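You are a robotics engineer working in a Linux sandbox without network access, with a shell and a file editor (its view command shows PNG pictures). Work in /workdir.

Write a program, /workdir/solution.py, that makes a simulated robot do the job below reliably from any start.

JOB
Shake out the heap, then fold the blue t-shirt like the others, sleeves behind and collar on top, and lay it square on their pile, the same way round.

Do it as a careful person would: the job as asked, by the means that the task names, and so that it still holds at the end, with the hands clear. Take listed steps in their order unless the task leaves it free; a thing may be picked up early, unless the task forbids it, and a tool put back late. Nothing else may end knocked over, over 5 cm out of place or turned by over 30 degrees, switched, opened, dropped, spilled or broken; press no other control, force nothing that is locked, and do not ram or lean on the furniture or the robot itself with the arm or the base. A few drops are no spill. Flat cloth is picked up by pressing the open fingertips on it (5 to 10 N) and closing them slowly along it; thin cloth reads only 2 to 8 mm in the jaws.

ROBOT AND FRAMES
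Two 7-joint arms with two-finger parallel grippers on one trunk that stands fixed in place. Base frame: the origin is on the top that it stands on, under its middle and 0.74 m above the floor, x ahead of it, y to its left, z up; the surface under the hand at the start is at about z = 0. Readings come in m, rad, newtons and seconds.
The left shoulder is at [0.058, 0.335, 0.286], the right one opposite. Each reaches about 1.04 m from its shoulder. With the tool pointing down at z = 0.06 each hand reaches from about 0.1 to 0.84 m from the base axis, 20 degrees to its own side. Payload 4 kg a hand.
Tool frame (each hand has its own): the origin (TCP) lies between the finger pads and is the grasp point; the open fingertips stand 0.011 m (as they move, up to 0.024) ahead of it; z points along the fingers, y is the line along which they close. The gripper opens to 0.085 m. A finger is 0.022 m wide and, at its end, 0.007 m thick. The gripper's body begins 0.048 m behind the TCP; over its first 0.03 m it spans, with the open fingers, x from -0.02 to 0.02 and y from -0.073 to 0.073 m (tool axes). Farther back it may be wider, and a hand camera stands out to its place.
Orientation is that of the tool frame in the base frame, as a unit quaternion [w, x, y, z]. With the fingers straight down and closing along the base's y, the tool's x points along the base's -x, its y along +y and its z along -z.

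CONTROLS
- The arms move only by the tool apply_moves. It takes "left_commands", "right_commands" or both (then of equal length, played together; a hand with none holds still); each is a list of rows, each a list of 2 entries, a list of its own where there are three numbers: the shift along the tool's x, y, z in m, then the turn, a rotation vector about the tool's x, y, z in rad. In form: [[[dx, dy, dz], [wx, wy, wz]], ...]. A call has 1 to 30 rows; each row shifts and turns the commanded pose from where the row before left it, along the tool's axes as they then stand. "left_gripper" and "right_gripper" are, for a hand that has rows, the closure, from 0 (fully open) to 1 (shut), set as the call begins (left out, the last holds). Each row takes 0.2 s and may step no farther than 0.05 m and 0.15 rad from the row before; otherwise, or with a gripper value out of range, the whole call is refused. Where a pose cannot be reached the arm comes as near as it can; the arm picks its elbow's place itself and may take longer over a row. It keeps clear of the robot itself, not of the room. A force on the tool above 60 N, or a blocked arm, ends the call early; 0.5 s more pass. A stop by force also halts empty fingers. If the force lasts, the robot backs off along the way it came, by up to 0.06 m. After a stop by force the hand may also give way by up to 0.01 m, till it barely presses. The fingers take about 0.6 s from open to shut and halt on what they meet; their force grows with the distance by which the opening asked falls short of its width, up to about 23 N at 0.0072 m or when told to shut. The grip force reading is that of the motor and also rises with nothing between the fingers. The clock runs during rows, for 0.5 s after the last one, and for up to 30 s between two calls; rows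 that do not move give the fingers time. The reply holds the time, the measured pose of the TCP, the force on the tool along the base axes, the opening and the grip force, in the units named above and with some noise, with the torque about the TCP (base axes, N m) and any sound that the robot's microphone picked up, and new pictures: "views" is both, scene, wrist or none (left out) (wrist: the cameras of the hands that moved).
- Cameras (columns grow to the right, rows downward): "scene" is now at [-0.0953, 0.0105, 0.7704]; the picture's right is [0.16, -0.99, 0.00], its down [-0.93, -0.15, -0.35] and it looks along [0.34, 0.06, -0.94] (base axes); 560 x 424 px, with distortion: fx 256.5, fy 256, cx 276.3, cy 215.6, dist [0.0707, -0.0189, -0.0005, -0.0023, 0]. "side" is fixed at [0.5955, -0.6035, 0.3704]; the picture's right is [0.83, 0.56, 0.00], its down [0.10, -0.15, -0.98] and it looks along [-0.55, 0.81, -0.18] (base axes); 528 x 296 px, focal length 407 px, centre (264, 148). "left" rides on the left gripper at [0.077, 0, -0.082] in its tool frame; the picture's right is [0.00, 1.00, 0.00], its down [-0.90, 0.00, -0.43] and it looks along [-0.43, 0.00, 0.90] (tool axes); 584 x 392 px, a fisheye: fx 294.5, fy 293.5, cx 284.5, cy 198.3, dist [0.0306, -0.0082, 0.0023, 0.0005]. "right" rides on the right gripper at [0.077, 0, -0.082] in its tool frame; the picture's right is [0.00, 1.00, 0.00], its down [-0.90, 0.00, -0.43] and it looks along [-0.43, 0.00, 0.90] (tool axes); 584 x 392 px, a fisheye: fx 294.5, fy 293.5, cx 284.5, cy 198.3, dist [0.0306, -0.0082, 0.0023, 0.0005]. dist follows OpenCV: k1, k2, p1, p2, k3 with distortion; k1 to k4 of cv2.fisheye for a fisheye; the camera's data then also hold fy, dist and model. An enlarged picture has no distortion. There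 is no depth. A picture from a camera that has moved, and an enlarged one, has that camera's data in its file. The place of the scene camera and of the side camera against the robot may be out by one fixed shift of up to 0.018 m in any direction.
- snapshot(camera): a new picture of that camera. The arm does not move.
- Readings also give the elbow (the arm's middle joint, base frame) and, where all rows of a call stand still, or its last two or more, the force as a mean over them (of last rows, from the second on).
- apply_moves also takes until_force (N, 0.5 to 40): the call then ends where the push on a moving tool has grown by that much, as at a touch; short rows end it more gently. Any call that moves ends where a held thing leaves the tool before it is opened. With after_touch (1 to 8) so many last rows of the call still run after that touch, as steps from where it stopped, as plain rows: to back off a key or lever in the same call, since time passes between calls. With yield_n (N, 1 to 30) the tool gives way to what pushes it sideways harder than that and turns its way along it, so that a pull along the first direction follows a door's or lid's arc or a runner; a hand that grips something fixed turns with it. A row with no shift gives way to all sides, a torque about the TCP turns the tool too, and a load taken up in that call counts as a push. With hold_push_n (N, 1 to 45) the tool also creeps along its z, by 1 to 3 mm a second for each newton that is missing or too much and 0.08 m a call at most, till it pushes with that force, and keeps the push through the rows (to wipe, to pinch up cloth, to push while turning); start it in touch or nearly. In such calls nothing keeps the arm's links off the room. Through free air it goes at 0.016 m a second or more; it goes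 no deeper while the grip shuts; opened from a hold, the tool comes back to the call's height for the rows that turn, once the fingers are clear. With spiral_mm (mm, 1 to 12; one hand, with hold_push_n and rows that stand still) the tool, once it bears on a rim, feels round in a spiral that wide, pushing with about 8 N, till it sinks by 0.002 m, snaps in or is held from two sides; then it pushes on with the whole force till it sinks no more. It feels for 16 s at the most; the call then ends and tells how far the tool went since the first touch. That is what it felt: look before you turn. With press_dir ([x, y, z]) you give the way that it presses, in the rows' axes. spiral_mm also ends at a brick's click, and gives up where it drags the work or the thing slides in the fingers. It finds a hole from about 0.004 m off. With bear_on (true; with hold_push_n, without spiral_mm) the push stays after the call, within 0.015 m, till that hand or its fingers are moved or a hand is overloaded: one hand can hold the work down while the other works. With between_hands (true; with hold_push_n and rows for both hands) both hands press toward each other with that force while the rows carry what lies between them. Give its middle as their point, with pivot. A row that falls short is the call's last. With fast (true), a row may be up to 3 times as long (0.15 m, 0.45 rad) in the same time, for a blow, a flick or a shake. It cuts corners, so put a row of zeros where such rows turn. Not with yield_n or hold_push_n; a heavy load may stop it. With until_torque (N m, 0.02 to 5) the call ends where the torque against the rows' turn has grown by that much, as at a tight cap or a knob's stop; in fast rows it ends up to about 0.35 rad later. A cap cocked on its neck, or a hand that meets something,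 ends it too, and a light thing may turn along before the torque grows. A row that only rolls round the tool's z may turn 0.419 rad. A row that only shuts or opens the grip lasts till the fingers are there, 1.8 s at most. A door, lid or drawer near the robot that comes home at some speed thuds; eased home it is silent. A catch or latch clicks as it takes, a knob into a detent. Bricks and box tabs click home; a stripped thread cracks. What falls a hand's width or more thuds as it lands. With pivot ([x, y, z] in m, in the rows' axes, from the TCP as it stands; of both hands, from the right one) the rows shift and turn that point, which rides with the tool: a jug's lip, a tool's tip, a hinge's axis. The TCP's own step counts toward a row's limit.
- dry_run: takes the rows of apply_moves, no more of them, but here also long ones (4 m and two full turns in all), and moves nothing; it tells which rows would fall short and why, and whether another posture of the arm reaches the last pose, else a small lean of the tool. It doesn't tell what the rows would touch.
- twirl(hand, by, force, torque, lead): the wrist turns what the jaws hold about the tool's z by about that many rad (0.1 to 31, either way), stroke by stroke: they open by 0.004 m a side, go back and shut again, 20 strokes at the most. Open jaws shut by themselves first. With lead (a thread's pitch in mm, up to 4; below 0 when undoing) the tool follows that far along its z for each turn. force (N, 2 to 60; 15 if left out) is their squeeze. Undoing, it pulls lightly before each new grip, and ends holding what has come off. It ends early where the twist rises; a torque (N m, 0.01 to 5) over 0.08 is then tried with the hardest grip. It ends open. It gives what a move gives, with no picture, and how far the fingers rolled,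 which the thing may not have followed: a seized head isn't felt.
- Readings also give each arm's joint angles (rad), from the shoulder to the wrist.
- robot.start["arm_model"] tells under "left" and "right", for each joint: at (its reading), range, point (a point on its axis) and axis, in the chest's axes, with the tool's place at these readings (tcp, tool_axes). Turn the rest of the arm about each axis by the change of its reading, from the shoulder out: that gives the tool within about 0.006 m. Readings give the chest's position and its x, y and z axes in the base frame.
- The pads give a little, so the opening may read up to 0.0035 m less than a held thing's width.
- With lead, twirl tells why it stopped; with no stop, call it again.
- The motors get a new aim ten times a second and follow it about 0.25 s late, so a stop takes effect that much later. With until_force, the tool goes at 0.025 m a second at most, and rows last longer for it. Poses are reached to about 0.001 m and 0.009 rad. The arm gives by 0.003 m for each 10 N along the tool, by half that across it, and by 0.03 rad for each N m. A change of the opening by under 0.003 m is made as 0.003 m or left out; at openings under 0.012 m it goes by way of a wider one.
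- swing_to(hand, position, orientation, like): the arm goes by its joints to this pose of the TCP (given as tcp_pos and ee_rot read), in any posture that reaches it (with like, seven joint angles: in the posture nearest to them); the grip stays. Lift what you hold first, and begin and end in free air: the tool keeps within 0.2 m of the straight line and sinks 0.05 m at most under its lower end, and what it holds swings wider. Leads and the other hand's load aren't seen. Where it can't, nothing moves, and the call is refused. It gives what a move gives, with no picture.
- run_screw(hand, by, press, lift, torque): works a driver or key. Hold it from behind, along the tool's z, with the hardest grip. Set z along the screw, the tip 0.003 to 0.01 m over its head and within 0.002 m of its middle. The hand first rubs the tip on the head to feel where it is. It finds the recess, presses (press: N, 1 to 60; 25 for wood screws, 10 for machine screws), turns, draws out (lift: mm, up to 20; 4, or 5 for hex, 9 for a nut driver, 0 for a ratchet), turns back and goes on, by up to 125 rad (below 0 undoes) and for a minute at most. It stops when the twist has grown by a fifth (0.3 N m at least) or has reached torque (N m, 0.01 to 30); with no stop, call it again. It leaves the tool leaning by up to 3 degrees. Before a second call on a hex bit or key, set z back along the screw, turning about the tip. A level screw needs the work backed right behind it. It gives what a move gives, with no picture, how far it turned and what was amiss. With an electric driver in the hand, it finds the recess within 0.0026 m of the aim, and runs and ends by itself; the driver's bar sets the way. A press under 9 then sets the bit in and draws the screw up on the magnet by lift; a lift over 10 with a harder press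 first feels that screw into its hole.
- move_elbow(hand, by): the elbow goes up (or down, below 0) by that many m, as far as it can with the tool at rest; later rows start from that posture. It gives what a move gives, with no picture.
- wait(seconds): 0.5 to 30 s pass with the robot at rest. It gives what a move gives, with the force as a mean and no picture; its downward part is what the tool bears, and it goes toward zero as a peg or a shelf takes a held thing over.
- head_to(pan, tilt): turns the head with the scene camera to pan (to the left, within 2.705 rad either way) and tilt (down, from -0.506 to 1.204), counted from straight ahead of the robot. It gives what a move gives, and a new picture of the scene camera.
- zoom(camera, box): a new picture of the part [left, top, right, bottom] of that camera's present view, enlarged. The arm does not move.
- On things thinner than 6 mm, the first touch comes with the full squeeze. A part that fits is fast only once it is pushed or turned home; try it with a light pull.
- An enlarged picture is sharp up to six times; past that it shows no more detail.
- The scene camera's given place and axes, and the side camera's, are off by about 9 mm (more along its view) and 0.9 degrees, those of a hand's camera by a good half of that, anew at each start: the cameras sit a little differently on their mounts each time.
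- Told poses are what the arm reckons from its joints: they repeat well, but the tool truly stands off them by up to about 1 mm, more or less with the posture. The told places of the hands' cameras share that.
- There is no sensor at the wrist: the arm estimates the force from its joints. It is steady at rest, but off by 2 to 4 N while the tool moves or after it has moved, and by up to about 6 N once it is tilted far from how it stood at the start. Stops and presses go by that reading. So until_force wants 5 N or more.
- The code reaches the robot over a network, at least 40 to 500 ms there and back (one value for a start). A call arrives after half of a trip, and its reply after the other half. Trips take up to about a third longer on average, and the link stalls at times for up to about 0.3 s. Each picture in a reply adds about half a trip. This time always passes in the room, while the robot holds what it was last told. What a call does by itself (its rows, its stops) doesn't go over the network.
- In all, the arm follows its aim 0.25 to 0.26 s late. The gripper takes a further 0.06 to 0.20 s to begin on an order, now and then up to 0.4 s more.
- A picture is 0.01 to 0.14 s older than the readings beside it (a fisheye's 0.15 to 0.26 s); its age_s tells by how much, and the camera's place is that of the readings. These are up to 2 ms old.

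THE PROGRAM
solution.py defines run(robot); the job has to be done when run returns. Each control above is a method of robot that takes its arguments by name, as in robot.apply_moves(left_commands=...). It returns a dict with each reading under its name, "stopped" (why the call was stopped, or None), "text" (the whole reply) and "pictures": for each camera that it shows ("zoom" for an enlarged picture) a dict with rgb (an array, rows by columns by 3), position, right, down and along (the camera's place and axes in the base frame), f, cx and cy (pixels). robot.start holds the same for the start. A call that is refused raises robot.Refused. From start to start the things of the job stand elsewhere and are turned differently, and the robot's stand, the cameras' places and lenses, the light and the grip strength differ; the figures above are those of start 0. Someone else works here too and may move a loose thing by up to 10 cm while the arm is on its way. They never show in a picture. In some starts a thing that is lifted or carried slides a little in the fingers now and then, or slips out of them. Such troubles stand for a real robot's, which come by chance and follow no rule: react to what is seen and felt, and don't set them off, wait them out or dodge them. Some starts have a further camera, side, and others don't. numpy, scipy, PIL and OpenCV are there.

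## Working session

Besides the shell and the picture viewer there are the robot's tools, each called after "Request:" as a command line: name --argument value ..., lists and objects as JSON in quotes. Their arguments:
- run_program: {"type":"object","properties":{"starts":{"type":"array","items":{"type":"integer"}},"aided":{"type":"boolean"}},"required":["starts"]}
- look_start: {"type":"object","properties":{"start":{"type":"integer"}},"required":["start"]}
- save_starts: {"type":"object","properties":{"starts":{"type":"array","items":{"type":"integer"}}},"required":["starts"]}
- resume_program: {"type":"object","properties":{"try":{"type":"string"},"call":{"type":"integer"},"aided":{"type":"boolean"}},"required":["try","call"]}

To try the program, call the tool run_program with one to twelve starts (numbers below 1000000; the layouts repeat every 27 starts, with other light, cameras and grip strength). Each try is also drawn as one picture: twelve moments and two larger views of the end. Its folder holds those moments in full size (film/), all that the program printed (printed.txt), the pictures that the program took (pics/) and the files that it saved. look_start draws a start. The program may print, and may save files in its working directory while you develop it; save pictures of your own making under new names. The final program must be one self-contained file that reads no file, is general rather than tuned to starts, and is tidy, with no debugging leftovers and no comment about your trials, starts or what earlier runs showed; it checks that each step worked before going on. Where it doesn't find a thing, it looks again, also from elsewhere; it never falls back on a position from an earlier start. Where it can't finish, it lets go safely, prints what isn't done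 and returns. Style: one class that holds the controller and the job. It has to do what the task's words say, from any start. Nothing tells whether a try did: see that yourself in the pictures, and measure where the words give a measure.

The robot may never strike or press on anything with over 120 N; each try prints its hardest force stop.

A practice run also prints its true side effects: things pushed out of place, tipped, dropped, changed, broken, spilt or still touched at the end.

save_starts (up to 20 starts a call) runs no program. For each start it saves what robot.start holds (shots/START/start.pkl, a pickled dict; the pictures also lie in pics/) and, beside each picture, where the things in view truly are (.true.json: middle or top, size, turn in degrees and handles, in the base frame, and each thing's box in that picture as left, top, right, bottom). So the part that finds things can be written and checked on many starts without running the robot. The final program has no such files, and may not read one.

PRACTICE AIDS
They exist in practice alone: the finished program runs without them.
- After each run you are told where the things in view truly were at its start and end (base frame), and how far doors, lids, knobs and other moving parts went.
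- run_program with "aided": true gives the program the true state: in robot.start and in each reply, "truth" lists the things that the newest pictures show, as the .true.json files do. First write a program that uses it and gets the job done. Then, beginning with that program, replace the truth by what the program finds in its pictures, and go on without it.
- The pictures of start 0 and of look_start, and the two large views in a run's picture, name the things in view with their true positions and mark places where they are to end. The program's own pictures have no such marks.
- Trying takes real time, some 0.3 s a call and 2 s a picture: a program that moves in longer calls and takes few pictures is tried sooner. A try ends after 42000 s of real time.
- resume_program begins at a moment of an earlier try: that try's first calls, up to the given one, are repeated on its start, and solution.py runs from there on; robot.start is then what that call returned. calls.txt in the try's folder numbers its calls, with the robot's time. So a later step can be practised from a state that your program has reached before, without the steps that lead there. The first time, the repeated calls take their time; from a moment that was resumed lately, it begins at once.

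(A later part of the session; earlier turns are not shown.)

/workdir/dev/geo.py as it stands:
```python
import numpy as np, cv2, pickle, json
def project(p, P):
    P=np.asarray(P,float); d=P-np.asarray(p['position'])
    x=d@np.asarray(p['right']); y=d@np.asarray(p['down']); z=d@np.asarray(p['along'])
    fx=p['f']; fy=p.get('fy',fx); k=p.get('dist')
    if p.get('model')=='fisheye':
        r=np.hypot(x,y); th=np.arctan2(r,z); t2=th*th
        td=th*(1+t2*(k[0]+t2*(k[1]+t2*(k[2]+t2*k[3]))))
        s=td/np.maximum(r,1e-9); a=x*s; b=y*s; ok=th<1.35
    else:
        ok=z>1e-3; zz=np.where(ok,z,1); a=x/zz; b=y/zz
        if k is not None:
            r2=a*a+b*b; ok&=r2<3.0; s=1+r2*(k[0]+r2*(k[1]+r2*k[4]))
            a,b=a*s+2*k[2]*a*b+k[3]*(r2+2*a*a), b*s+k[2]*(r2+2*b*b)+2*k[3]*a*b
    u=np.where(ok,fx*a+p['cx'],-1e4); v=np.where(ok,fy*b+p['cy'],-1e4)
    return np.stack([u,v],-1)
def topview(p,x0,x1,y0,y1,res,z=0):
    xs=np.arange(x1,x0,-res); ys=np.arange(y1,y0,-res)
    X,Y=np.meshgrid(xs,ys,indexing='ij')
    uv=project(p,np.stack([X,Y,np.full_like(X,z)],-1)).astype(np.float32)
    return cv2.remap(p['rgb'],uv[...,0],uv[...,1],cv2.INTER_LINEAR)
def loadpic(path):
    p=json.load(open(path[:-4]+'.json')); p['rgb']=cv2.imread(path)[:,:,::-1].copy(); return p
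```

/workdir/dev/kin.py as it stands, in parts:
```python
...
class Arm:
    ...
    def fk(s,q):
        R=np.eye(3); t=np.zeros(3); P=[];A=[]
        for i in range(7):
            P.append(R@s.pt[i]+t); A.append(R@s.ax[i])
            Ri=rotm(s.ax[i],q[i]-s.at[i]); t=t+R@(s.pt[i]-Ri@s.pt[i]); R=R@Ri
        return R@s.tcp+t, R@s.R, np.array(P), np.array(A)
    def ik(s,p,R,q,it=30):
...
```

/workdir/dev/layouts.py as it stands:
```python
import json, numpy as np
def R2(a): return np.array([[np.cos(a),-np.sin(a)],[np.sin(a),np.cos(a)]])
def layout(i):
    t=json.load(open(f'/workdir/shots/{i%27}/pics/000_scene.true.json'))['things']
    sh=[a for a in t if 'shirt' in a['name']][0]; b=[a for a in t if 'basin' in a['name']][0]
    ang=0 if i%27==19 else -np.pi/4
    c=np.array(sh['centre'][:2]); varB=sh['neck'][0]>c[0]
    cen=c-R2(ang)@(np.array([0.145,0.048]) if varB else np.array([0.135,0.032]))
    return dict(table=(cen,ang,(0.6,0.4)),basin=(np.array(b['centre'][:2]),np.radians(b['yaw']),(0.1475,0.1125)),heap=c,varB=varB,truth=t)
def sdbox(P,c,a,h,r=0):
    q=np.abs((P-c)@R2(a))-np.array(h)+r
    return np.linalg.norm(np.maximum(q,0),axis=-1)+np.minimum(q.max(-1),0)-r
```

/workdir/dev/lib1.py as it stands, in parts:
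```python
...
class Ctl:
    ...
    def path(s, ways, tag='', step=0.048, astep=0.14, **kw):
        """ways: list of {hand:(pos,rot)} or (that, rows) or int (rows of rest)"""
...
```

```bash
cd /workdir; cat > dev/v1.py <<'E'
import sys; sys.path.insert(0,'dev')
from geo import *
from layouts import *
ims=[]
for st in (1,0,19,6,2,4):
    S=pickle.load(open(f'shots/{st}/start.pkl','rb')); L=layout(st); c=L['heap']
    t=[a for a in L['truth'] if 'shirt' in a['name']][0]
    row=[]
    for cam in ('scene','left','right'):
        im=topview(S['pictures'][cam],c[0]-0.14,c[0]+0.16,c[1]-0.15,c[1]+0.15,0.001,0.003)[:300,:300].copy()
        for k,p in enumerate(t['own_corners']+[t['neck']]):
            cv2.circle(im,(int((c[1]+0.15-p[1])*1000),int((c[0]+0.16-p[0])*1000)),3,[(255,0,0),(255,0,0),(0,255,0),(0,255,0),(255,255,0)][k],-1)
        row.append(im)
    ims.append(np.vstack(row))
cv2.imwrite('pics/t.png',np.hstack(ims)[:,:,::-1])
for st in range(27):
    L=layout(st); t=[a for a in L['truth'] if 'shirt' in a['name']][0]
    print(st,L['varB'],[p[:2] for p in t['own_corners'][2:]],L['basin'][0],round(np.degrees(L['basin'][1])),L['table'][0].round(3))
E
python3 dev/v1.py
```

```text
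0 False [[0.193, 0.202], [0.138, 0.008]] [0.519 0.055] -48 [0.036 0.177]
1 False [[0.263, 0.131], [0.209, -0.063]] [ 0.584 -0.014] -43 [0.106 0.106]
2 True [[0.133, 0.01], [0.187, 0.204]] [0.518 0.023] -52 [0.036 0.177]
3 True [[0.168, -0.237], [0.222, -0.043]] [ 0.529 -0.187] -36 [ 0.071 -0.071]
4 True [[0.203, -0.06], [0.258, 0.133]] [ 0.563 -0.027] -42 [0.106 0.106]
5 False [[0.263, -0.01], [0.209, -0.204]] [ 0.6   -0.167] -49 [ 0.106 -0.035]
6 False [[0.193, -0.081], [0.138, -0.275]] [ 0.512 -0.25 ] -35 [ 0.036 -0.106]
7 False [[0.299, -0.116], [0.245, -0.31]] [ 0.613 -0.278] -55 [ 0.142 -0.141]
8 False [[0.263, 0.131], [0.209, -0.063]] [ 0.572 -0.043] -55 [0.106 0.106]
9 False [[0.263, -0.01], [0.209, -0.204]] [ 0.58  -0.195] -54 [ 0.106 -0.035]
10 False [[0.263, 0.131], [0.209, -0.063]] [ 0.571 -0.05 ] -32 [0.106 0.106]
11 False [[0.193, 0.131], [0.138, -0.063]] [ 0.507 -0.021] -44 [0.036 0.106]
12 True [[0.203, -0.06], [0.258, 0.133]] [ 0.57  -0.011] -52 [0.106 0.106]
13 True [[0.133, -0.202], [0.187, -0.008]] [ 0.501 -0.187] -58 [ 0.036 -0.035]
14 False [[0.263, 0.131], [0.209, -0.063]] [ 0.588 -0.06 ] -47 [0.106 0.106]
15 True [[0.133, -0.06], [0.187, 0.133]] [ 0.503 -0.011] -38 [0.036 0.106]
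16 False [[0.228, 0.025], [0.174, -0.169]] [ 0.55  -0.146] -34 [ 0.071 -0.   ]
17 True [[0.203, -0.202], [0.258, -0.008]] [ 0.573 -0.176] -34 [ 0.106 -0.035]
18 False [[0.263, -0.01], [0.209, -0.204]] [ 0.572 -0.17 ] -40 [ 0.106 -0.035]
19 True [[0.286, -0.049], [0.188, 0.126]] [0.526 0.241] 10 [0.1 0. ]
20 False [[0.193, 0.202], [0.138, 0.008]] [0.51  0.021] -39 [0.036 0.177]
21 True [[0.203, -0.06], [0.258, 0.133]] [ 0.57  -0.024] -48 [0.106 0.106]
22 True [[0.133, -0.06], [0.187, 0.133]] [ 0.507 -0.006] -41 [0.036 0.106]
23 True [[0.203, -0.06], [0.258, 0.133]] [ 0.614 -0.037] -46 [0.106 0.106]
24 False [[0.334, -0.081], [0.28, -0.275]] [ 0.636 -0.237] -55 [ 0.177 -0.106]
25 True [[0.133, -0.06], [0.187, 0.133]] [ 0.515 -0.023] -41 [0.036 0.106]
26 False [[0.228, -0.046], [0.174, -0.239]] [ 0.542 -0.204] -44 [ 0.071 -0.07 ]
```

View /workdir/pics/t.png

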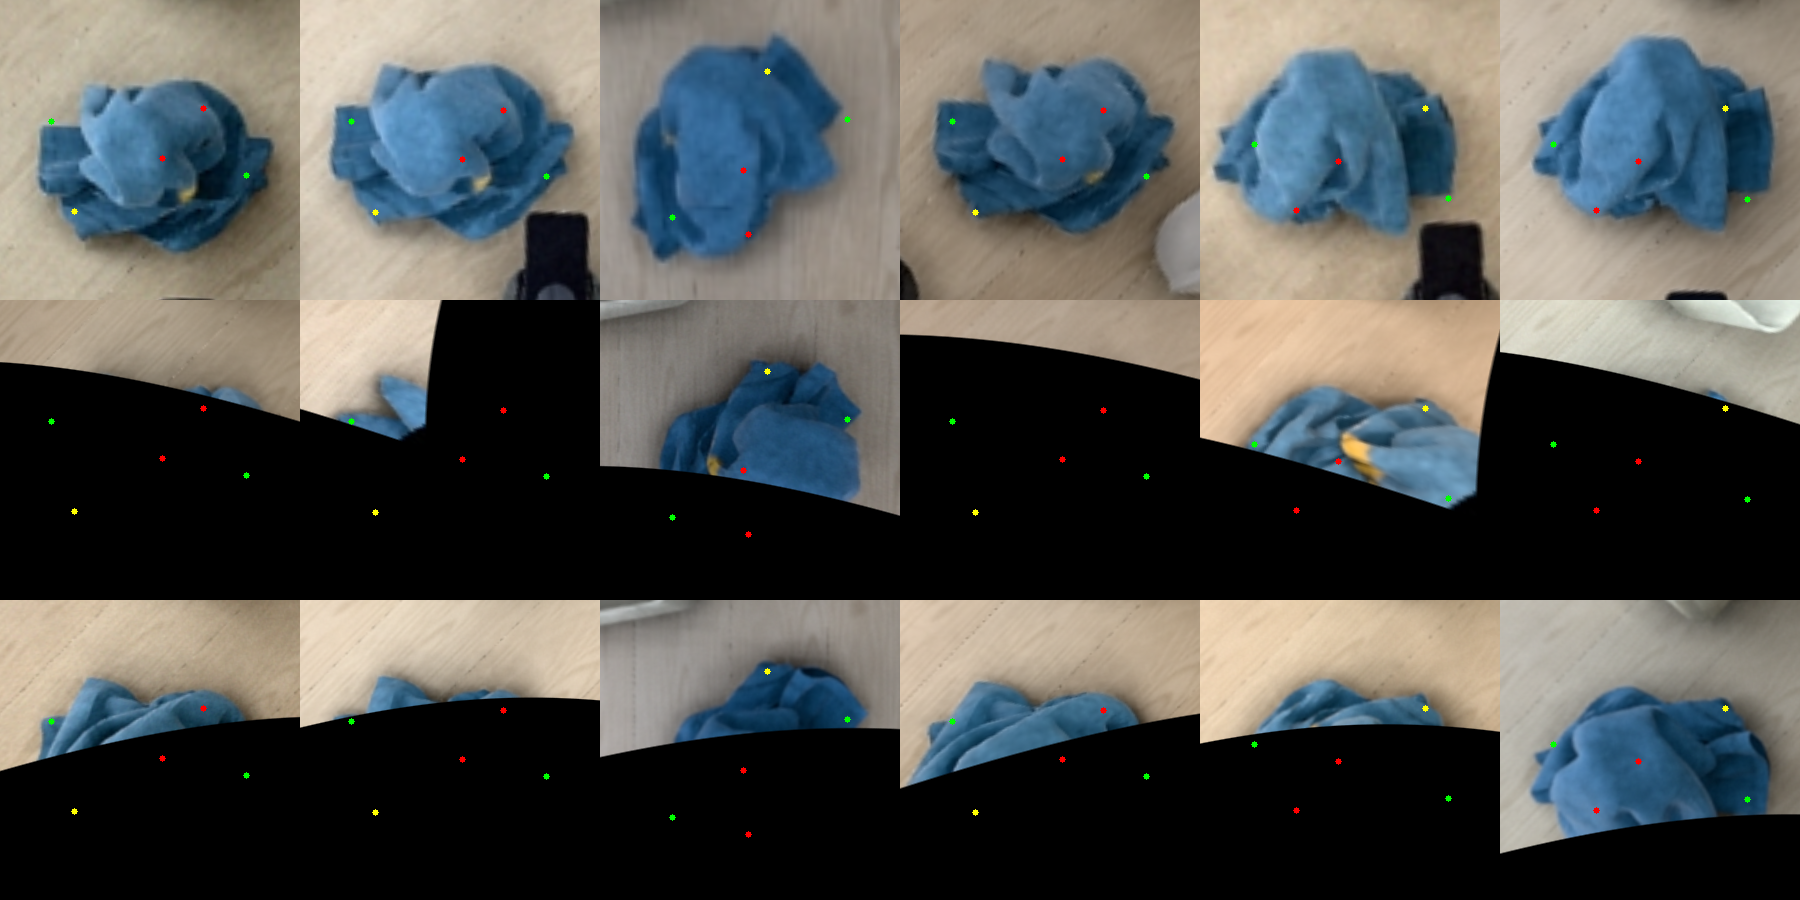

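```bash
cd /workdir; cat runs/005_start1/pics/016_scene.json; echo; cat runs/005_start1/pics/017_zoom.json; echo; python3 -c "
import pickle,numpy as np
S=pickle.load(open('shots/1/start.pkl','rb'))
print([k for k in S]); m=S['arm_model']['left']
for k in m: print(k,np.round(m[k],4).tolist())
print({k:(v if k!='rgb' else v.shape) for k,v in S['pictures']['left'].items()})
"; python3 -c "
import cv2,numpy as np
a=cv2.imread('runs/005_start1/pics/019_side.png'); b=cv2.imread('runs/005_start1/pics/014_zoom.png'); c=cv2.imread('runs/005_start1/pics/000_side.png')
a=cv2.resize(a,(749,420)); cv2.imwrite('pics/t.png',np.hstack([a,b]))
"
```

```text
{"position": [-0.0784, 0.0001, 0.7824], "right": [0.0006, -1.0, 0.0], "down": [-0.8684, -0.0005, -0.4959], "along": [0.4959, 0.0003, -0.8684], "f": 259.7, "cx": 276.3, "cy": 215.6, "fy": 259.1, "dist": [0.0707, -0.0189, -0.0005, -0.0023, 0], "model": "radial", "age_s": 0.031}
{"position": [-0.0784, 0.0001, 0.7824], "right": [0.0006, -1.0, 0.0], "down": [-0.8684, -0.0005, -0.4959], "along": [0.4959, 0.0003, -0.8684], "f": 522.5, "cx": 233.5, "cy": 306.5, "age_s": 0.039}
['stopped', 'text', 'clock', 'left_tcp_pos', 'left_ee_rot', 'left_force', 'left_wrist_torque', 'left_finger_gap', 'left_finger_force', 'left_joint angles', 'left_elbow', 'right_tcp_pos', 'right_ee_rot', 'right_force', 'right_wrist_torque', 'right_finger_gap', 'right_finger_force', 'right_joint angles', 'right_elbow', 'chest position', 'chest axes', 'head pan, tilt', 'pictures', 'arm_model']
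at [-0.5327, 0.659, -1.3525, 1.46, 0.6416, 1.5254, 2.3442]
range [[-3.0543, 3.0543], [-2.1991, 2.1991], [-3.0543, 3.0543], [0.0349, 2.5307], [-3.0543, 3.0543], [-2.042, 2.042], [-3.0543, 3.0543]]
point [[0.06, 0.33, -0.1283], [0.0573, 0.3346, 0.0], [0.165, 0.4055, 0.1664], [0.2724, 0.4673, 0.3365], [0.4143, 0.3145, 0.331], [0.4881, 0.2387, 0.3263], [0.4881, 0.2384, 0.1589]]
axis [[0.0, 0.0, -1.0], [-0.5078, 0.8615, 0.0], [0.5275, 0.3109, 0.7906], [0.5549, 0.5785, -0.5978], [0.6976, -0.7151, -0.0444], [0.7158, 0.6983, 0.0001], [0.0007, -0.0006, -1.0]]Traceback (most recent call last):
  File "<string>", line 5, in <module>
    for k in m: print(k,np.round(m[k],4).tolist())
                        ~~~~~~~~^^^^^^^^
    return _wrapfunc(a, 'round', decimals=decimals, out=out)
    return _wrapit(obj, method, *args, **kwds)
    result = getattr(arr, method)(*args, **kwds)
numpy._core._exceptions._UFuncOutputCastingError: Cannot cast ufunc 'multiply' output from dtype('float64') to dtype('bool') with casting rule 'same_kind'
```

View /workdir/pics/t.png

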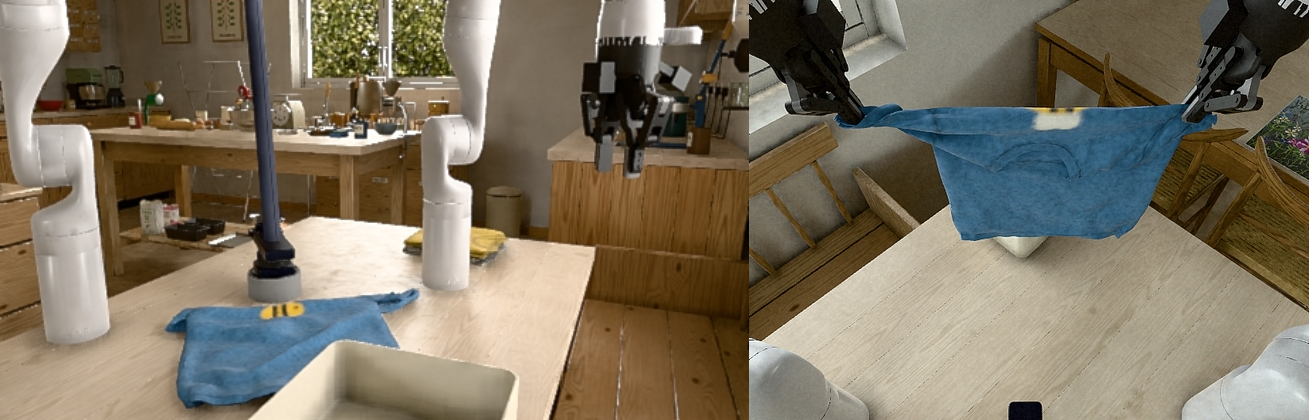

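```bash
mkdir -p /workdir/dev/src; cd /workdir/dev/src; cat > a_head.py <<'E'
"""Shakes out a heaped blue t-shirt, folds it like those on the pile and lays it on top of them."""
import itertools
from types import SimpleNamespace

import cv2
import numpy as np
from scipy.optimize import least_squares, minimize
from scipy.spatial.transform import Rotation

HANDS = ("left", "right")
SIDE = {"left": 1, "right": -1}

# The robot: link lengths, and balls (x, y, z, radius) that stand for its shape.
UPPER_ARM, FOREARM, WRIST_TO_TCP, TCP_TO_TIP, FULL_GAP = 0.4208, 0.3143, 0.3095, 0.024, 0.085
HAND_BALLS = np.array([
    [0, 0.015, 0.008, 0.014], [0, -0.015, 0.008, 0.014], [0, 0.024, -0.03, 0.018], [0, -0.024, -0.03, 0.018],
    [0, 0.036, -0.068, 0.026], [0, -0.036, -0.068, 0.026], [0, 0, -0.115, 0.042], [0.077, 0, -0.092, 0.03],
    [0.055, 0, -0.16, 0.04], [0, 0, -0.18, 0.046], [0, 0, -0.245, 0.046], [0, 0, -0.31, 0.055]])
MAST_BALLS = np.array(
    [[0, 0, 0.02, 0.05], [0, 0, 0.07, 0.045], [0.055, 0, 0.095, 0.035], [-0.055, 0, 0.095, 0.035], [-0.09, 0, 0.8, 0.09]]
    + [[-0.17 * (z - 0.1), 0, z, 0.04] for z in np.arange(0.15, 0.73, 0.07)])
PARK = {hand: np.array([0.17, 0.58 * SIDE[hand]]) for hand in HANDS}
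PARK_HEIGHT = 0.28

# How far (rad) a waypoint lets the tool stray: in yaw, in lean, and from level fingertips.
FREE, CARRY, PLACE, PINCH, FIXED = (
    (1.0, 0.6, 9), (0.3, 0.45, 9), (0.12, 0.25, 9), (0.12, 0.35, 0.01), (0.004, 0.004, 9))

# The things. A t-shirt's outline is given as (along, across), from the middle of its hem.
BASIN_HALF, BASIN_HEIGHT = np.array([0.1475, 0.1125]), 0.085
HALF_OUTLINE = np.array([[0, 0.152], [0.23, 0.155], [0.30, 0.23], [0.38, 0.15], [0.42, 0.062]])
OUTLINE = np.vstack([HALF_OUTLINE, HALF_OUTLINE[::-1] * [1, -1]])
SHIRT_LENGTH, HEM_WIDTH = OUTLINE[:, 0].max(), 2 * OUTLINE[0, 1]


class Unfinished(Exception):
    """The job cannot be carried on."""


def unit(angle):
    return np.stack([np.cos(angle), np.sin(angle)], -1)


def bearing(vector):
    return np.arctan2(vector[..., 1], vector[..., 0])


def length(vector):
    return np.linalg.norm(vector, axis=-1)


def wrap(angle):
    return (angle + np.pi) % (2 * np.pi) - np.pi


def turned(points, angle):
    """Plane points turned about the origin."""
    x, y = np.moveaxis(np.asarray(points, float), -1, 0)
    return np.stack([x * np.cos(angle) - y * np.sin(angle), x * np.sin(angle) + y * np.cos(angle)], -1)


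def box(centre, angle, half, height=0.0):
    return SimpleNamespace(centre=np.array(centre, float), angle=angle, half=np.array(half, float), height=height)


def box_distance(shape, points):
    """Distance of plane points from a rectangle, negative inside it."""
    over = np.abs(turned(points - shape.centre, -shape.angle)) - shape.half
    return length(np.maximum(over, 0)) + np.minimum(over.max(-1), 0)


def box_corners(shape):
    return shape.centre + turned(shape.half * [[1, 1], [-1, 1], [-1, -1], [1, -1]], shape.angle)


def along_edges(polygon, count):
    """So many evenly spaced points round a polygon."""
    ring = np.vstack([polygon, polygon[:1]])
    run = np.r_[0, np.cumsum(length(np.diff(ring, axis=0)))]
    at = np.linspace(0, run[-1], count, endpoint=False)
    return np.stack([np.interp(at, run, ring[:, 0]), np.interp(at, run, ring[:, 1])], -1)


def waypoint(place, height, yaw, freedom, lean=(0, 0)):
    """A place for the fingertips. The jaws close across the yaw; the wrist would like to lean that way."""
    return np.r_[place, height, yaw, lean, freedom]


class ShirtFolder:
    def __init__(self, robot):
        self.robot, self.state = robot, robot.start
        self.shoulder, self.spin = {}, {}
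        for hand in HANDS:
            model = robot.start["arm_model"][hand]
            points = np.array(model["point"]) + robot.start["chest position"]
            self.shoulder[hand] = np.r_[points[0, :2], points[1, 2]]
            self.spin[hand] = np.sign(model["axis"][0][2])
        columns = [[*self.shoulder[hand][:2], z, 0.05 + 0.04 * z] for hand in HANDS for z in np.linspace(0.04, 0.29, 5)]
        self.body = np.vstack([MAST_BALLS, columns])
        self.mount = {camera: np.zeros(6) for camera in ("scene",) + HANDS}
        self.table = self.basin = self.basin_home = self.pile = None
E
cat > b_motion.py <<'E'

    # ---- Planning: the fingertips' way is given, the tool's yaw and lean along it are chosen ----

    def posture(self, hand, route, tilt):
        """The arm, elbow up, at each waypoint; tilt holds the extra yaw and the lean there."""
        yaw, lean = route[:, 3] + tilt[..., 0], tilt[..., 1:]
        ahead, sideways = np.moveaxis(turned(lean, -yaw), -1, 0)
        up = np.stack([np.sin(ahead) * np.cos(sideways), np.sin(sideways), np.cos(ahead) * np.cos(sideways)], -1)
        jaws = np.stack([-np.sin(ahead) * np.sin(sideways), np.cos(sideways), -np.cos(ahead) * np.sin(sideways)], -1)
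        up[..., :2], jaws[..., :2] = turned(up[..., :2], yaw), turned(jaws[..., :2], yaw)
        axes = np.stack([np.cross(up, jaws), jaws, -up], -1)
        tcp = route[:, :3] + TCP_TO_TIP * up
        shoulder, wrist = self.shoulder[hand], tcp + WRIST_TO_TCP * up
        arm = wrist - shoulder
        usual = np.unwrap(bearing(route[:, :2] - shoulder[:2]))
        azimuth = usual + wrap(bearing(arm) - usual)
        radius, span = length(arm[..., :2]), length(arm)
        chord = np.clip(span, 0.15, UPPER_ARM + FOREARM - 0.002)
        pitch = np.arctan2(radius, arm[..., 2]) - np.arccos(
            (UPPER_ARM ** 2 + chord ** 2 - FOREARM ** 2) / (2 * UPPER_ARM * chord))
        bend = np.arccos((chord ** 2 - UPPER_ARM ** 2 - FOREARM ** 2) / (2 * UPPER_ARM * FOREARM))
        out = np.stack([np.cos(azimuth), np.sin(azimuth), 0 * azimuth], -1)
        elbow = shoulder + UPPER_ARM * (np.sin(pitch)[..., None] * out + np.cos(pitch)[..., None] * [0, 0, 1])
        flex = np.pi + np.arctan2((up * out).sum(-1), up[..., 2]) - pitch - bend
        hinge = np.cross(up, wrist - elbow) / FOREARM + 0.3 * np.cross([0, 0, 1], out)
        roll = np.arctan2((np.cross(jaws, hinge) * up).sum(-1), -(hinge * jaws).sum(-1))
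        roll = yaw - azimuth - np.pi + wrap(roll - yaw + azimuth + np.pi)
        balls = np.concatenate(
            [tcp[..., None, :] + np.einsum("...ij,kj->...ki", axes, HAND_BALLS[:, :3]),
             wrist[..., None, :] + np.linspace(0.25, 1, 4)[:, None] * (elbow - wrist)[..., None, :],
             elbow[..., None, :] + np.linspace(0.2, 0.8, 4)[:, None] * (shoulder - elbow)[..., None, :]], -2)
        spin = self.spin[hand]
        joints = np.stack([spin * azimuth, pitch, 0 * pitch, bend, 0 * pitch, flex, spin * roll], -1)
        return SimpleNamespace(tcp=tcp, axes=axes, joints=joints, balls=balls, radius=radius, span=span, sideways=sideways)

    def strain(self, routes, tilt, things):
        """What speaks against a choice of tilts, as residuals for each waypoint."""
        radii = np.r_[HAND_BALLS[:, 3], np.full(8, 0.055)]

        def overlap(balls, sizes, others, other_sizes):
            gaps = length(balls[..., :, None, :] - others[..., None, :, :]) - other_sizes
            return np.maximum(0.014 + sizes - gaps.min(-1), 0) / 0.004

        terms, arms = [], []
        for index, hand in enumerate(HANDS):
            route, own = routes[hand], tilt[..., 3 * index:3 * index + 3]
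            arm = self.posture(hand, route, own)
            azimuth, _, _, _, _, flex, roll = np.moveaxis(arm.joints, -1, 0)
            excess = np.stack([
                (arm.span - 0.705) / 0.004, (0.262 - arm.span) / 0.004, (0.15 - arm.radius) / 0.01,
                (np.abs(azimuth) - 2.97) / 0.02, (np.abs(roll) - 2.85) / 0.04, (np.abs(roll) - 2.0) / 1.5,
                (0.2 - flex) / 0.2, (flex - 1.9) / 0.03, (length(own[..., 1:]) - 0.8) / 0.05], -1)
            terms += [own[..., :1] / route[:, 6:7], (own[..., 1:] - route[:, 4:6]) / route[:, 7:8],
                      arm.sideways[..., None] / route[:, 8:9], np.maximum(excess, 0),
                      overlap(arm.balls[..., :16, :], radii[:16], self.body[:, :3], self.body[:, 3]),
                      overlap(arm.balls[..., :10, :], radii[:10], arm.balls[..., 16:, :], radii[16:])]
            palm = arm.balls[..., 4:12, :]
            terms.append(np.maximum(0.008 + radii[4:12] - palm[..., 2], 0) / 0.004)
            for thing in things:
                gaps = np.maximum(box_distance(thing, palm[..., :2]), palm[..., 2] - thing.height)
                terms.append(np.maximum(0.008 + radii[4:12] - gaps, 0) / 0.004)
            arms.append(arm.balls)
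        return np.concatenate(terms + [overlap(arms[0], radii, arms[1], radii)], -1)

    def plan(self, routes, things):
        """Chooses the tilts for the given hands' routes, the other hand parked, by damped Gauss-Newton steps."""
        hands = tuple(routes)
        keys = [0]
        for step in np.abs(np.diff(np.array(list(routes.values())), axis=1)).max(0):
            keys.append(keys[-1] + int(max(length(step[:3]) / 0.13, step[3] / 0.7)) + 1)
        count, dense = keys[-1] + 1, {}
        for hand in HANDS:
            route = np.array(routes.get(hand, [self.parked(hand)] * len(keys)))
            dense[hand] = np.stack([np.interp(np.arange(count), keys, column) for column in route.T], -1)
        tilt = np.hstack([np.c_[np.zeros(count), dense[hand][:, 4:6]] for hand in HANDS])
        jerk = np.kron(np.diff(np.eye(count), axis=0), np.eye(6)) / 0.3
        nudges = np.vstack([np.zeros(6), 1e-4 * np.eye(6)])[:, None]

        def judge(candidate):
            terms = self.strain(dense, candidate + nudges, things)
            return (terms[0] ** 2).sum() + ((jerk @ candidate.ravel()) ** 2).sum(), terms

        (cost, terms), damping = judge(tilt), 30.0
        for _ in range(30):
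            slopes = (terms[1:] - terms[0]) / 1e-4
            normal = jerk.T @ jerk + damping * np.eye(6 * count)
            normal.reshape(count, 6, count, 6)[np.arange(count), :, np.arange(count)] += np.einsum(
                "inm,jnm->nij", slopes, slopes)
            gradient = np.einsum("inm,nm->ni", slopes, terms[0]).ravel() + jerk.T @ jerk @ tilt.ravel()
            step = np.clip(np.linalg.solve(normal, -gradient), -0.25, 0.25).reshape(count, 6)
            new_cost, new_terms = judge(tilt + step)
            if new_cost >= cost:
                damping *= 6
                continue
            settled = new_cost > 0.997 * cost
            tilt, cost, terms, damping = tilt + step, new_cost, new_terms, damping / 3
            if settled:
                break
        parts = {hand: tilt[:, 3 * index:3 * index + 3] for index, hand in enumerate(HANDS)}
        return SimpleNamespace(
            cost=cost, hands=hands, keys=keys, arms={hand: self.posture(hand, dense[hand], parts[hand]) for hand in hands},
            yaw={hand: (dense[hand][:, 3] + parts[hand][:, 0])[keys] for hand in hands})

    def azimuth(self, hand, place):
        return bearing(np.asarray(place)[..., :2] - self.shoulder[hand][:2])

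    def parked(self, hand, near=None):
        """The waypoint off to the side, with the wrist rolled as it is at the waypoint near."""
        roll = 0 if near is None else np.clip(near[3] - self.azimuth(hand, near) - np.pi, -2.6, 2.6)
        return waypoint(PARK[hand], PARK_HEIGHT, self.azimuth(hand, PARK[hand]) + np.pi + roll, FREE)

    def here(self, hand):
        """The hand's present pose as a waypoint."""
        tcp, rotation = self.pose(hand)
        _, jaws, down = rotation.as_matrix().T
        yaw = bearing(np.cross(down, jaws))
        usual = self.azimuth(hand, tcp) + np.pi + self.spin[hand] * np.sum(self.state[hand + "_joint angles"][4::2])
        local = turned(-down[:2], -yaw)
        lean = turned([np.arctan2(local[0], -down[2]), np.arcsin(local[1])], yaw)
        tip = tcp + TCP_TO_TIP * down
        return waypoint(tip[:2], tip[2], usual + wrap(yaw - usual), FIXED, lean)

    def plans(self, choices, things, back=True):
        """Plans from the parking places along each choice of routes, either way round the jaws, the easiest first."""
        found = []
        for routes in choices:
            variants = []
            for hand, route in routes.items():
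                route = np.array(route)
                roll = route[:, 3] - np.unwrap(self.azimuth(hand, route)) - np.pi
                flips = [flip for flip in np.pi * np.arange(-6, 7) if np.abs(roll + flip).max() < 3.2]
                flips = flips or [-np.pi * np.round(roll.mean() / np.pi)]
                flipped = [route + flip * np.eye(9)[3] for flip in flips]
                variants.append([[self.parked(hand, r[0]), *r] + [self.parked(hand, r[-1])] * back for r in flipped])
            found += [self.plan(dict(zip(routes, variant)), things) for variant in itertools.product(*variants)]
        return sorted(found, key=lambda plan: plan.cost)

    # ---- Moving ----

    def call(self, control, **arguments):
        reply = getattr(self.robot, control)(**arguments)
        if "left_tcp_pos" in reply:
            self.state = reply
        return reply

    def pose(self, hand):
        return np.array(self.state[hand + "_tcp_pos"]), Rotation.from_quat(np.roll(self.state[hand + "_ee_rot"], -1))

    def rows(self, poses, step):
        """Rows from where the hands stand through poses, a list of (TCP, rotation) for each hand."""
        rows = {hand: [] for hand in poses}
        last = {hand: self.pose(hand) for hand in poses}
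        for goals in zip(*poses.values()):
            moves = {hand: (goal[0] - last[hand][0], (last[hand][1].inv() * goal[1]).as_rotvec())
                     for hand, goal in zip(poses, goals)}
            count = int(max(max(length(shift) / step, length(turn) / (3 * step)) for shift, turn in moves.values())) + 1
            for hand, goal in zip(poses, goals):
                shift, turn = moves[hand]
                frames = last[hand][1] * Rotation.from_rotvec(np.arange(count)[:, None] / count * turn)
                rows[hand] += [[row.tolist(), (turn / count).tolist()] for row in frames.inv().apply(shift / count)]
                last[hand] = goal
        return rows

    def move(self, poses, step=0.049, gap=None, rest=0, **options):
        """Moves through poses after some rows of rest; gap sets the jaws as the move begins."""
        rows = self.rows(poses, step)
        rows = {hand: [[[0, 0, 0], [0, 0, 0]]] * rest + rows[hand] for hand in rows}
        if gap is not None:
            options.update({hand + "_gripper": 1 - gap / FULL_GAP for hand in rows})
        for first in range(0, len(next(iter(rows.values()))), 30):
            reply = self.call("apply_moves", **{hand + "_commands": rows[hand][first:first + 30] for hand in rows}, **options)
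            if reply["stopped"]:
                break
        return reply

    def shifted(self, shifts):
        """Poses for moves of the hands, by lists of shifts from where they stand."""
        return {hand: [(self.pose(hand)[0] + shift, self.pose(hand)[1]) for shift in shifts[hand]] for hand in shifts}

    @staticmethod
    def stretch_of(plan, first, last):
        """A plan's poses after its waypoint first, up to its waypoint last."""
        span = range(plan.keys[first] + 1, plan.keys[last] + 1)
        return {hand: [(arm.tcp[i], Rotation.from_matrix(arm.axes[i])) for i in span] for hand, arm in plan.arms.items()}

    def follow(self, plan, first, last, **options):
        return self.move(self.stretch_of(plan, first, last), **options)

    def swing(self, hand, arm, index=0):
        """Takes an arm by its joints to one of its planned postures."""
        orientation = np.roll(Rotation.from_matrix(arm.axes[index]).as_quat(), 1)
        return self.call("swing_to", hand=hand, position=arm.tcp[index].tolist(), orientation=orientation.tolist(),
                         like=arm.joints[index].tolist())
E
cd ..; cat > t_plan.py <<'E'
import sys,time,pickle; sys.path.insert(0,'/workdir/dev')
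exec(open('/workdir/dev/src/a_head.py').read()+open('/workdir/dev/src/b_motion.py').read())
from kin import Arm
class R: start=pickle.load(open('/workdir/shots/1/start.pkl','rb'))
f=ShirtFolder(R)
rng=np.random.default_rng(0)
for h in HANDS:
    A=Arm(R.start,h)
    for k in range(5):
        p=np.array([rng.uniform(.25,.5),rng.uniform(-.1,.1)]); yaw=f.azimuth(h,p)+np.pi+rng.uniform(-2.5,2.5)
        route=np.array([waypoint(p,0.05,yaw,FREE)]); tilt=np.array([[0,*rng.uniform(-.3,.3,2)]])
        a=f.posture(h,route,tilt); q,e1,e2=A.ik(a.tcp[0],a.axes[0],a.joints[0])
        pp,RR,_,_=A.fk(q); f.state=dict(f.state); f.state[h+'_tcp_pos']=pp; f.state[h+'_ee_rot']=np.roll(Rotation.from_matrix(RR).as_quat(),1); f.state[h+'_joint angles']=q
        print(h,a.joints[0].round(2),q.round(2),round(e1,4),(f.here(h)[:6]-np.r_[route[0,:4],tilt[0,1:]]).round(3))
from layouts import layout
for st in (0,1,2,6,7,11,15,19):
    t=[a for a in layout(st)['truth'] if 'shirt' in a['name']][0]
    P=np.array(sorted([p[:2] for p in t['own_corners'][2:]],key=lambda p:-p[1])); d=(P[0]-P[1])/length(P[0]-P[1]); P=P+0.015*np.array([-d,d])
    routes={h:[waypoint(p,0.16,bearing(d),CARRY),waypoint(p,0.004,bearing(d),PINCH),waypoint(p,0.12,bearing(d),CARRY),waypoint([0.36,-0.05+0.12*SIDE[h]],0.45,np.pi/2,CARRY)] for h,p in zip(HANDS,P)}
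    t0=time.time(); ps=f.plans([routes],[],back=False); b=ps[0]
    print(st,round(time.time()-t0,2),[round(p.cost,1) for p in ps],[(np.degrees(b.yaw[h][2]-bearing(d)).round(),b.arms[h].axes[b.keys[2],:,2].round(2)) for h in HANDS])
E
OMP_NUM_THREADS=1 python3 t_plan.py
```

```text
left [0.89 0.61 0.   1.98 0.   0.22 2.09] [0.97 0.61 0.12 1.99 0.13 0.22 2.15] 0.0 [-0.  0.  0. -0.  0. -0.]
left [ 0.48  0.7   0.    1.71  0.    0.62 -0.8 ] [ 0.38  0.71 -0.16  1.71 -0.23  0.64 -0.84] 0.0 [-0.  0.  0.  0. -0. -0.]
left [ 0.9   0.72  0.    1.69  0.    0.45 -2.  ] [ 0.97  0.72  0.11  1.69  0.13  0.45 -1.96] 0.0 [-0.  0.  0.  0.  0. -0.]
left [ 0.95  0.47  0.    2.2   0.    0.44 -0.48] [ 1.03  0.47  0.11  2.2   0.17  0.45 -0.47] 0.0 [-0.  0.  0.  0.  0. -0.]
left [ 1.04  0.63  0.    1.84  0.    0.66 -0.68] [ 0.99  0.63 -0.07  1.83 -0.12  0.67 -0.69] 0.0 [-0.  0.  0. -0.  0. -0.]
right [0.96 0.83 0.   1.39 0.   1.06 2.45] [ 0.95  0.83 -0.02  1.39 -0.03  1.06  2.45] 0.0 [ 0.  0.  0. -0.  0.  0.]
right [ 0.66  0.74  0.    1.59  0.    0.93 -1.73] [ 0.63  0.74 -0.03  1.59 -0.06  0.93 -1.74] 0.0 [0. 0. 0. 0. 0. 0.]
right [0.7  0.68 0.   1.78 0.   0.83 2.3 ] [ 0.63  0.68 -0.11  1.78 -0.22  0.84  2.28] 0.0 [-0. -0.  0. -0. -0.  0.]
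right [0.74 0.57 0.   1.97 0.   0.49 0.44] [0.74 0.57 0.01 1.97 0.02 0.49 0.44] 0.0001 [ 0.  0.  0. -0.  0.  0.]
right [0.8  0.7  0.   1.74 0.   0.66 0.16] [0.92 0.7  0.19 1.75 0.31 0.68 0.2 ] 0.0 [-0. -0.  0.  0.  0. -0.]
0 0.5 [np.float64(30.3), np.float64(44.6), np.float64(45.0), np.float64(69.4)] [(np.float64(192.0), array([ 0.01,  0.23, -0.97])), (np.float64(159.0), array([ 0.06,  0.09, -0.99]))]
1 0.26 [np.float64(0.2), np.float64(3.0), np.float64(3.1), np.float64(5.6)] [(np.float64(180.0), array([-0.  , -0.01, -1.  ])), (np.float64(180.0), array([ 0.,  0., -1.]))]
2 0.53 [np.float64(39.0), np.float64(59.2), np.float64(59.9), np.float64(98.3)] [(np.float64(194.0), array([-0.  ,  0.24, -0.97])), (np.float64(156.0), array([ 0.06,  0.08, -0.99]))]
6 0.5 [np.float64(16.7), np.float64(42.8), np.float64(44.3), np.float64(50.5)] [(np.float64(178.0), array([-0.13, -0.39, -0.91])), (np.float64(175.0), array([-0.17, -0.45, -0.88]))]
7 0.46 [np.float64(4.1), np.float64(4.4), np.float64(4.4), np.float64(15.5)] [(np.float64(-0.0), array([-0.07, -0.26, -0.96])), (np.float64(-3.0), array([-0.1 , -0.3 , -0.95]))]
11 0.44 [np.float64(3.2), np.float64(9.8), np.float64(10.3), np.float64(32.5)] [(np.float64(180.0), array([ 0.01,  0.03, -1.  ])), (np.float64(184.0), array([ 0.02,  0.11, -0.99]))]
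15 0.45 [np.float64(6.6), np.float64(13.0), np.float64(13.6), np.float64(33.5)] [(np.float64(180.0), array([ 0.01,  0.05, -1.  ])), (np.float64(189.0), array([ 0.01,  0.11, -0.99]))]
19 0.29 [np.float64(0.1), np.float64(6.1), np.float64(8.4), np.float64(8.4)] [(np.float64(0.0), array([-0.01,  0.02, -1.  ])), (np.float64(0.0), array([-0.,  0., -1.]))]
```

```bash
cd /workdir/dev/src; cat > d_room.py <<'E'

    # ---- Room on the table ----

    def clearance(self, points, things):
        """How far plane points lie from the robot's feet and from the things."""
        gaps = [length(points - self.shoulder[hand][:2]) - 0.05 for hand in HANDS]
        gaps += [box_distance(thing, points) for thing in (box((0, 0), 0, (0.09, 0.05)), self.pile, *things)]
        return np.min(gaps, 0)

    def spots(self, outline, angles, basin):
        """For each angle the best place for a garment of this outline, as (room round it, place, angle), best first."""
        rim = along_edges(outline, 36)
        grid = np.mgrid[0.1:0.7:0.02, -0.4:0.4:0.02].reshape(2, -1).T
        grid = grid[box_distance(self.table, grid) < -0.12]
        found = []
        for angle in angles:
            offset = turned(rim.mean(0), angle)
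            points = grid[:, None] + turned(rim, angle) - offset
            reach = np.array([length(points - self.shoulder[hand][:2]) for hand in HANDS])
            room = np.minimum(self.clearance(points, [basin]), -box_distance(self.table, points)).min(1)
            ease = np.minimum(reach.min((0, 2)) - 0.13, 0.5 * (0.85 - reach.max((0, 2))))
            merit = np.minimum(room, ease) + 0.1 * (room + ease)
            merit[np.minimum(self.clearance(grid, []), box_distance(basin, grid)) < 0.1] = -1
            best = merit.argmax()
            found.append((min(room[best], ease[best]), grid[best] - offset, angle))
        return sorted(found, key=lambda spot: -spot[0])

    def room_with(self, basin):
        return np.mean([spot[0] for spot in self.spots(OUTLINE, np.radians(np.arange(0, 360, 30)), basin)[:6]])

    def basin_ways(self, heap):
        """Ways to slide the basin along an edge of the table, those that leave most room for the shirt first."""
        ways = []
        start = turned(self.basin.centre - self.table.centre, -self.table.angle)
        limit = self.table.half - 0.075
        for axis, sense in itertools.product((0, 1), (-1, 1)):
            if limit[axis] - sense * start[axis] > 0.2:
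                continue
            lane, forward = start.copy(), -np.sign(start[1 - axis]) * np.eye(2)[1 - axis]
            lane[axis] = sense * limit[axis]
            way = [self.basin]
            for run in np.arange(0.03, 0.8, 0.03):
                place = lane + run * forward
                basin = box(self.table.centre + turned(place, self.table.angle), self.basin.angle, BASIN_HALF, BASIN_HEIGHT)
                rim = along_edges(box_corners(basin), 60)
                if np.any(np.abs(place) > limit + 1e-6) or self.clearance(rim, []).min() < 0.025 \
                        or box_distance(heap, rim).min() < 0:
                    break
                way = way[:2] + [basin]
                if run > 0.1:
                    ways.append((self.room_with(basin) - 0.01 * run, way))
        return [way for _, way in sorted(ways, key=lambda entry: -entry[0])]

    def basin_plan(self, way, things):
        """The easiest plan for sliding the basin through these poses by the middle of one of its walls."""
        choices = []
        for hand, wall in itertools.product(HANDS, range(4)):
            outward = [basin.angle + wall * np.pi / 2 for basin in way]
            grips = [(basin.centre + (BASIN_HALF[wall % 2] - 0.005) * unit(angle), angle + np.pi / 2)
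                     for basin, angle in zip(way, outward)]
            if all(0.2 < length(place - self.shoulder[hand][:2]) < 0.75 for place, _ in grips):
                above = [waypoint(place, BASIN_HEIGHT + 0.05, yaw, FIXED) for place, yaw in (grips[0], grips[-1])]
                held = [waypoint(place, BASIN_HEIGHT - 0.024, yaw, FIXED) for place, yaw in grips]
                choices.append({hand: [above[0], *held, above[1]]})
        return next(iter(self.plans(choices, things)), None)
E
cd ..; cat > piles.py <<'E'
import numpy as np
E
cat > t_room.py <<'E'
import sys,time,pickle; sys.path.insert(0,'/workdir/dev')
exec(''.join(open('/workdir/dev/src/'+n+'.py').read() for n in ('a_head','b_motion','d_room')))
from layouts import layout
class R: start=pickle.load(open('/workdir/shots/1/start.pkl','rb'))
f=ShirtFolder(R); ims=[]
def px(p): return np.round(np.stack([(0.75-p[...,1])*170,(0.9-p[...,0])*170],-1)).astype(np.int32)
for st in range(27):
    L=layout(st); f.table=box(*L['table']); f.basin=box(*L['basin'],0.085); f.pile=box((-0.3,0.3),0,(0.1,0.1))
    heap=box(L['heap'],L['table'][1]+np.pi/4,(0.075,0.1),0.11)
    t0=time.time(); r0=f.room_with(f.basin); ways=f.basin_ways(heap)
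    for k,w in enumerate(ways):
        p=f.basin_plan(w,[heap])
        if p and p.cost<15: break
    sp=f.spots(OUTLINE,np.radians(np.arange(0,360,30)),w[-1])
    print(st,'%.1fs room %.3f -> %.3f'%(time.time()-t0,r0,f.room_with(w[-1])),k,p.hands,round(p.cost,1),w[-1].centre.round(2),[int(s[0]*100) for s in sorted(sp,key=lambda s:s[2])])
    im=np.full((200,255,3),255,np.uint8)
    cv2.polylines(im,[px(box_corners(f.table)),px(box_corners(heap))],True,(0,0,0))
    cv2.polylines(im,[px(box_corners(b)) for b in w],True,(0,150,0))
    cv2.polylines(im,[px(sp[0][1]+turned(OUTLINE,sp[0][2]))],True,(255,0,0))
    cv2.polylines(im,[px(a.tcp[:,:2]) for a in p.arms.values()],False,(0,0,255))
    for c in ([0,0],[.06,.33],[.06,-.33]): cv2.circle(im,tuple(px(np.array(c)).tolist()),8,(0,0,0))
    cv2.putText(im,str(st),(5,15),0,0.5,(0,0,0)); ims.append(im)
ims.append(ims[0]*0)
cv2.imwrite('/workdir/pics/t.png',np.vstack([np.hstack(ims[i:i+7]) for i in range(0,28,7)]))
E
OMP_NUM_THREADS=1 python3 t_room.py
```

```text
0 4.4s room -0.029 -> 0.047 0 ('left',) 0.0 [0.19 0.49] [4, 3, 5, 4, 2, 4, 3, 4, 2, 3, 5, 2]
1 7.2s room -0.006 -> 0.069 0 ('right',) 0.0 [ 0.25 -0.49] [6, 5, 7, 6, 5, 6, 5, 6, 5, 6, 7, 5]
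2 4.5s room -0.030 -> 0.047 0 ('left',) 0.0 [0.2  0.47] [4, 3, 5, 4, 2, 4, 3, 4, 2, 3, 5, 2]
3 4.7s room -0.023 -> 0.019 0 ('right',) 0.0 [ 0.3  -0.59] [0, 1, 0, 1, 2, 0, 0, 0, 0, 0, 2, 1]
4 6.4s room -0.011 -> 0.069 0 ('right',) 0.0 [ 0.26 -0.49] [6, 5, 7, 6, 5, 6, 5, 6, 5, 6, 7, 5]
5 4.1s room -0.004 -> 0.036 0 ('right',) 0.0 [ 0.3  -0.59] [2, 3, 3, 2, 3, 3, 1, 2, 2, 1, 4, 3]
6 3.0s room -0.029 -> 0.002 0 ('right',) 0.0 [ 0.3  -0.59] [-1, 0, -1, 0, 0, 0, -1, 0, -1, -1, 2, 0]
7 6.5s room -0.001 -> 0.019 0 ('right',) 0.0 [ 0.47 -0.56] [0, 1, 1, 1, 2, 0, 0, 0, 0, 0, 3, 1]
8 5.1s room -0.009 -> 0.068 0 ('right',) 0.0 [ 0.25 -0.49] [6, 5, 7, 6, 5, 6, 5, 6, 5, 6, 7, 5]
9 4.3s room -0.005 -> 0.036 0 ('right',) 0.0 [ 0.29 -0.59] [2, 3, 3, 2, 3, 3, 1, 2, 2, 1, 4, 3]
10 4.5s room -0.010 -> 0.069 0 ('right',) 0.0 [ 0.27 -0.47] [6, 5, 7, 6, 5, 6, 5, 6, 5, 6, 7, 5]
11 2.6s room -0.029 -> 0.017 0 ('right',) 0.0 [ 0.32 -0.35] [2, 0, 0, 1, 0, 3, 1, 0, 0, 0, 1, -1]
12 5.0s room -0.009 -> 0.069 0 ('right',) 0.0 [ 0.25 -0.49] [6, 5, 7, 6, 5, 6, 5, 6, 5, 6, 7, 5]
13 3.0s room -0.026 -> 0.019 0 ('right',) 0.0 [ 0.22 -0.59] [0, 1, 0, 1, 2, 0, 0, 0, 0, 0, 3, 1]
14 5.5s room -0.004 -> 0.069 0 ('right',) 0.0 [ 0.25 -0.49] [6, 5, 7, 6, 5, 6, 5, 6, 5, 6, 7, 5]
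15 2.9s room -0.033 -> 0.016 0 ('left',) 0.0 [ 0.33 -0.34] [2, 0, 0, 0, 0, 3, 1, 0, 0, 0, 1, -1]
16 3.7s room -0.020 -> 0.036 0 ('right',) 0.0 [ 0.27 -0.54] [2, 3, 3, 2, 3, 3, 1, 2, 2, 1, 4, 3]
17 4.6s room -0.007 -> 0.036 0 ('right',) 0.0 [ 0.32 -0.56] [2, 3, 3, 2, 3, 3, 1, 2, 2, 1, 4, 3]
18 4.3s room -0.010 -> 0.036 0 ('right',) 0.0 [ 0.3  -0.58] [2, 3, 3, 2, 3, 3, 1, 2, 2, 1, 4, 3]
19 3.2s room 0.026 -> 0.055 0 ('left',) 0.0 [0.32 0.32] [5, 3, 5, 4, 5, 4, 3, 6, 4, 5, 4, 5]
20 3.2s room -0.033 -> 0.016 0 ('left',) 0.0 [ 0.31 -0.29] [1, 1, 0, 0, 0, 4, 0, -1, 0, 0, 0, 0]
21 5.4s room -0.009 -> 0.069 0 ('right',) 0.0 [ 0.26 -0.48] [6, 5, 7, 6, 5, 6, 5, 6, 5, 6, 7, 5]
22 2.6s room -0.030 -> 0.015 0 ('right',) 0.0 [ 0.33 -0.34] [2, 0, 0, 0, 0, 3, 1, 0, 0, 0, 0, -1]
23 5.6s room 0.001 -> 0.069 0 ('right',) 0.0 [ 0.26 -0.49] [6, 5, 7, 6, 5, 6, 5, 6, 5, 6, 7, 5]
24 4.4s room 0.013 -> 0.036 0 ('right',) 0.0 [ 0.54 -0.48] [2, 3, 3, 2, 3, 3, 1, 2, 2, 1, 4, 3]
25 2.7s room -0.029 -> 0.017 0 ('right',) 0.0 [ 0.33 -0.34] [2, 0, 0, 0, 0, 3, 1, 0, 0, 0, 1, -1]
26 3.4s room -0.020 -> 0.019 0 ('right',) 0.0 [ 0.29 -0.59] [0, 1, 1, 1, 2, 0, 0, 0, 0, 0, 3, 1]
```

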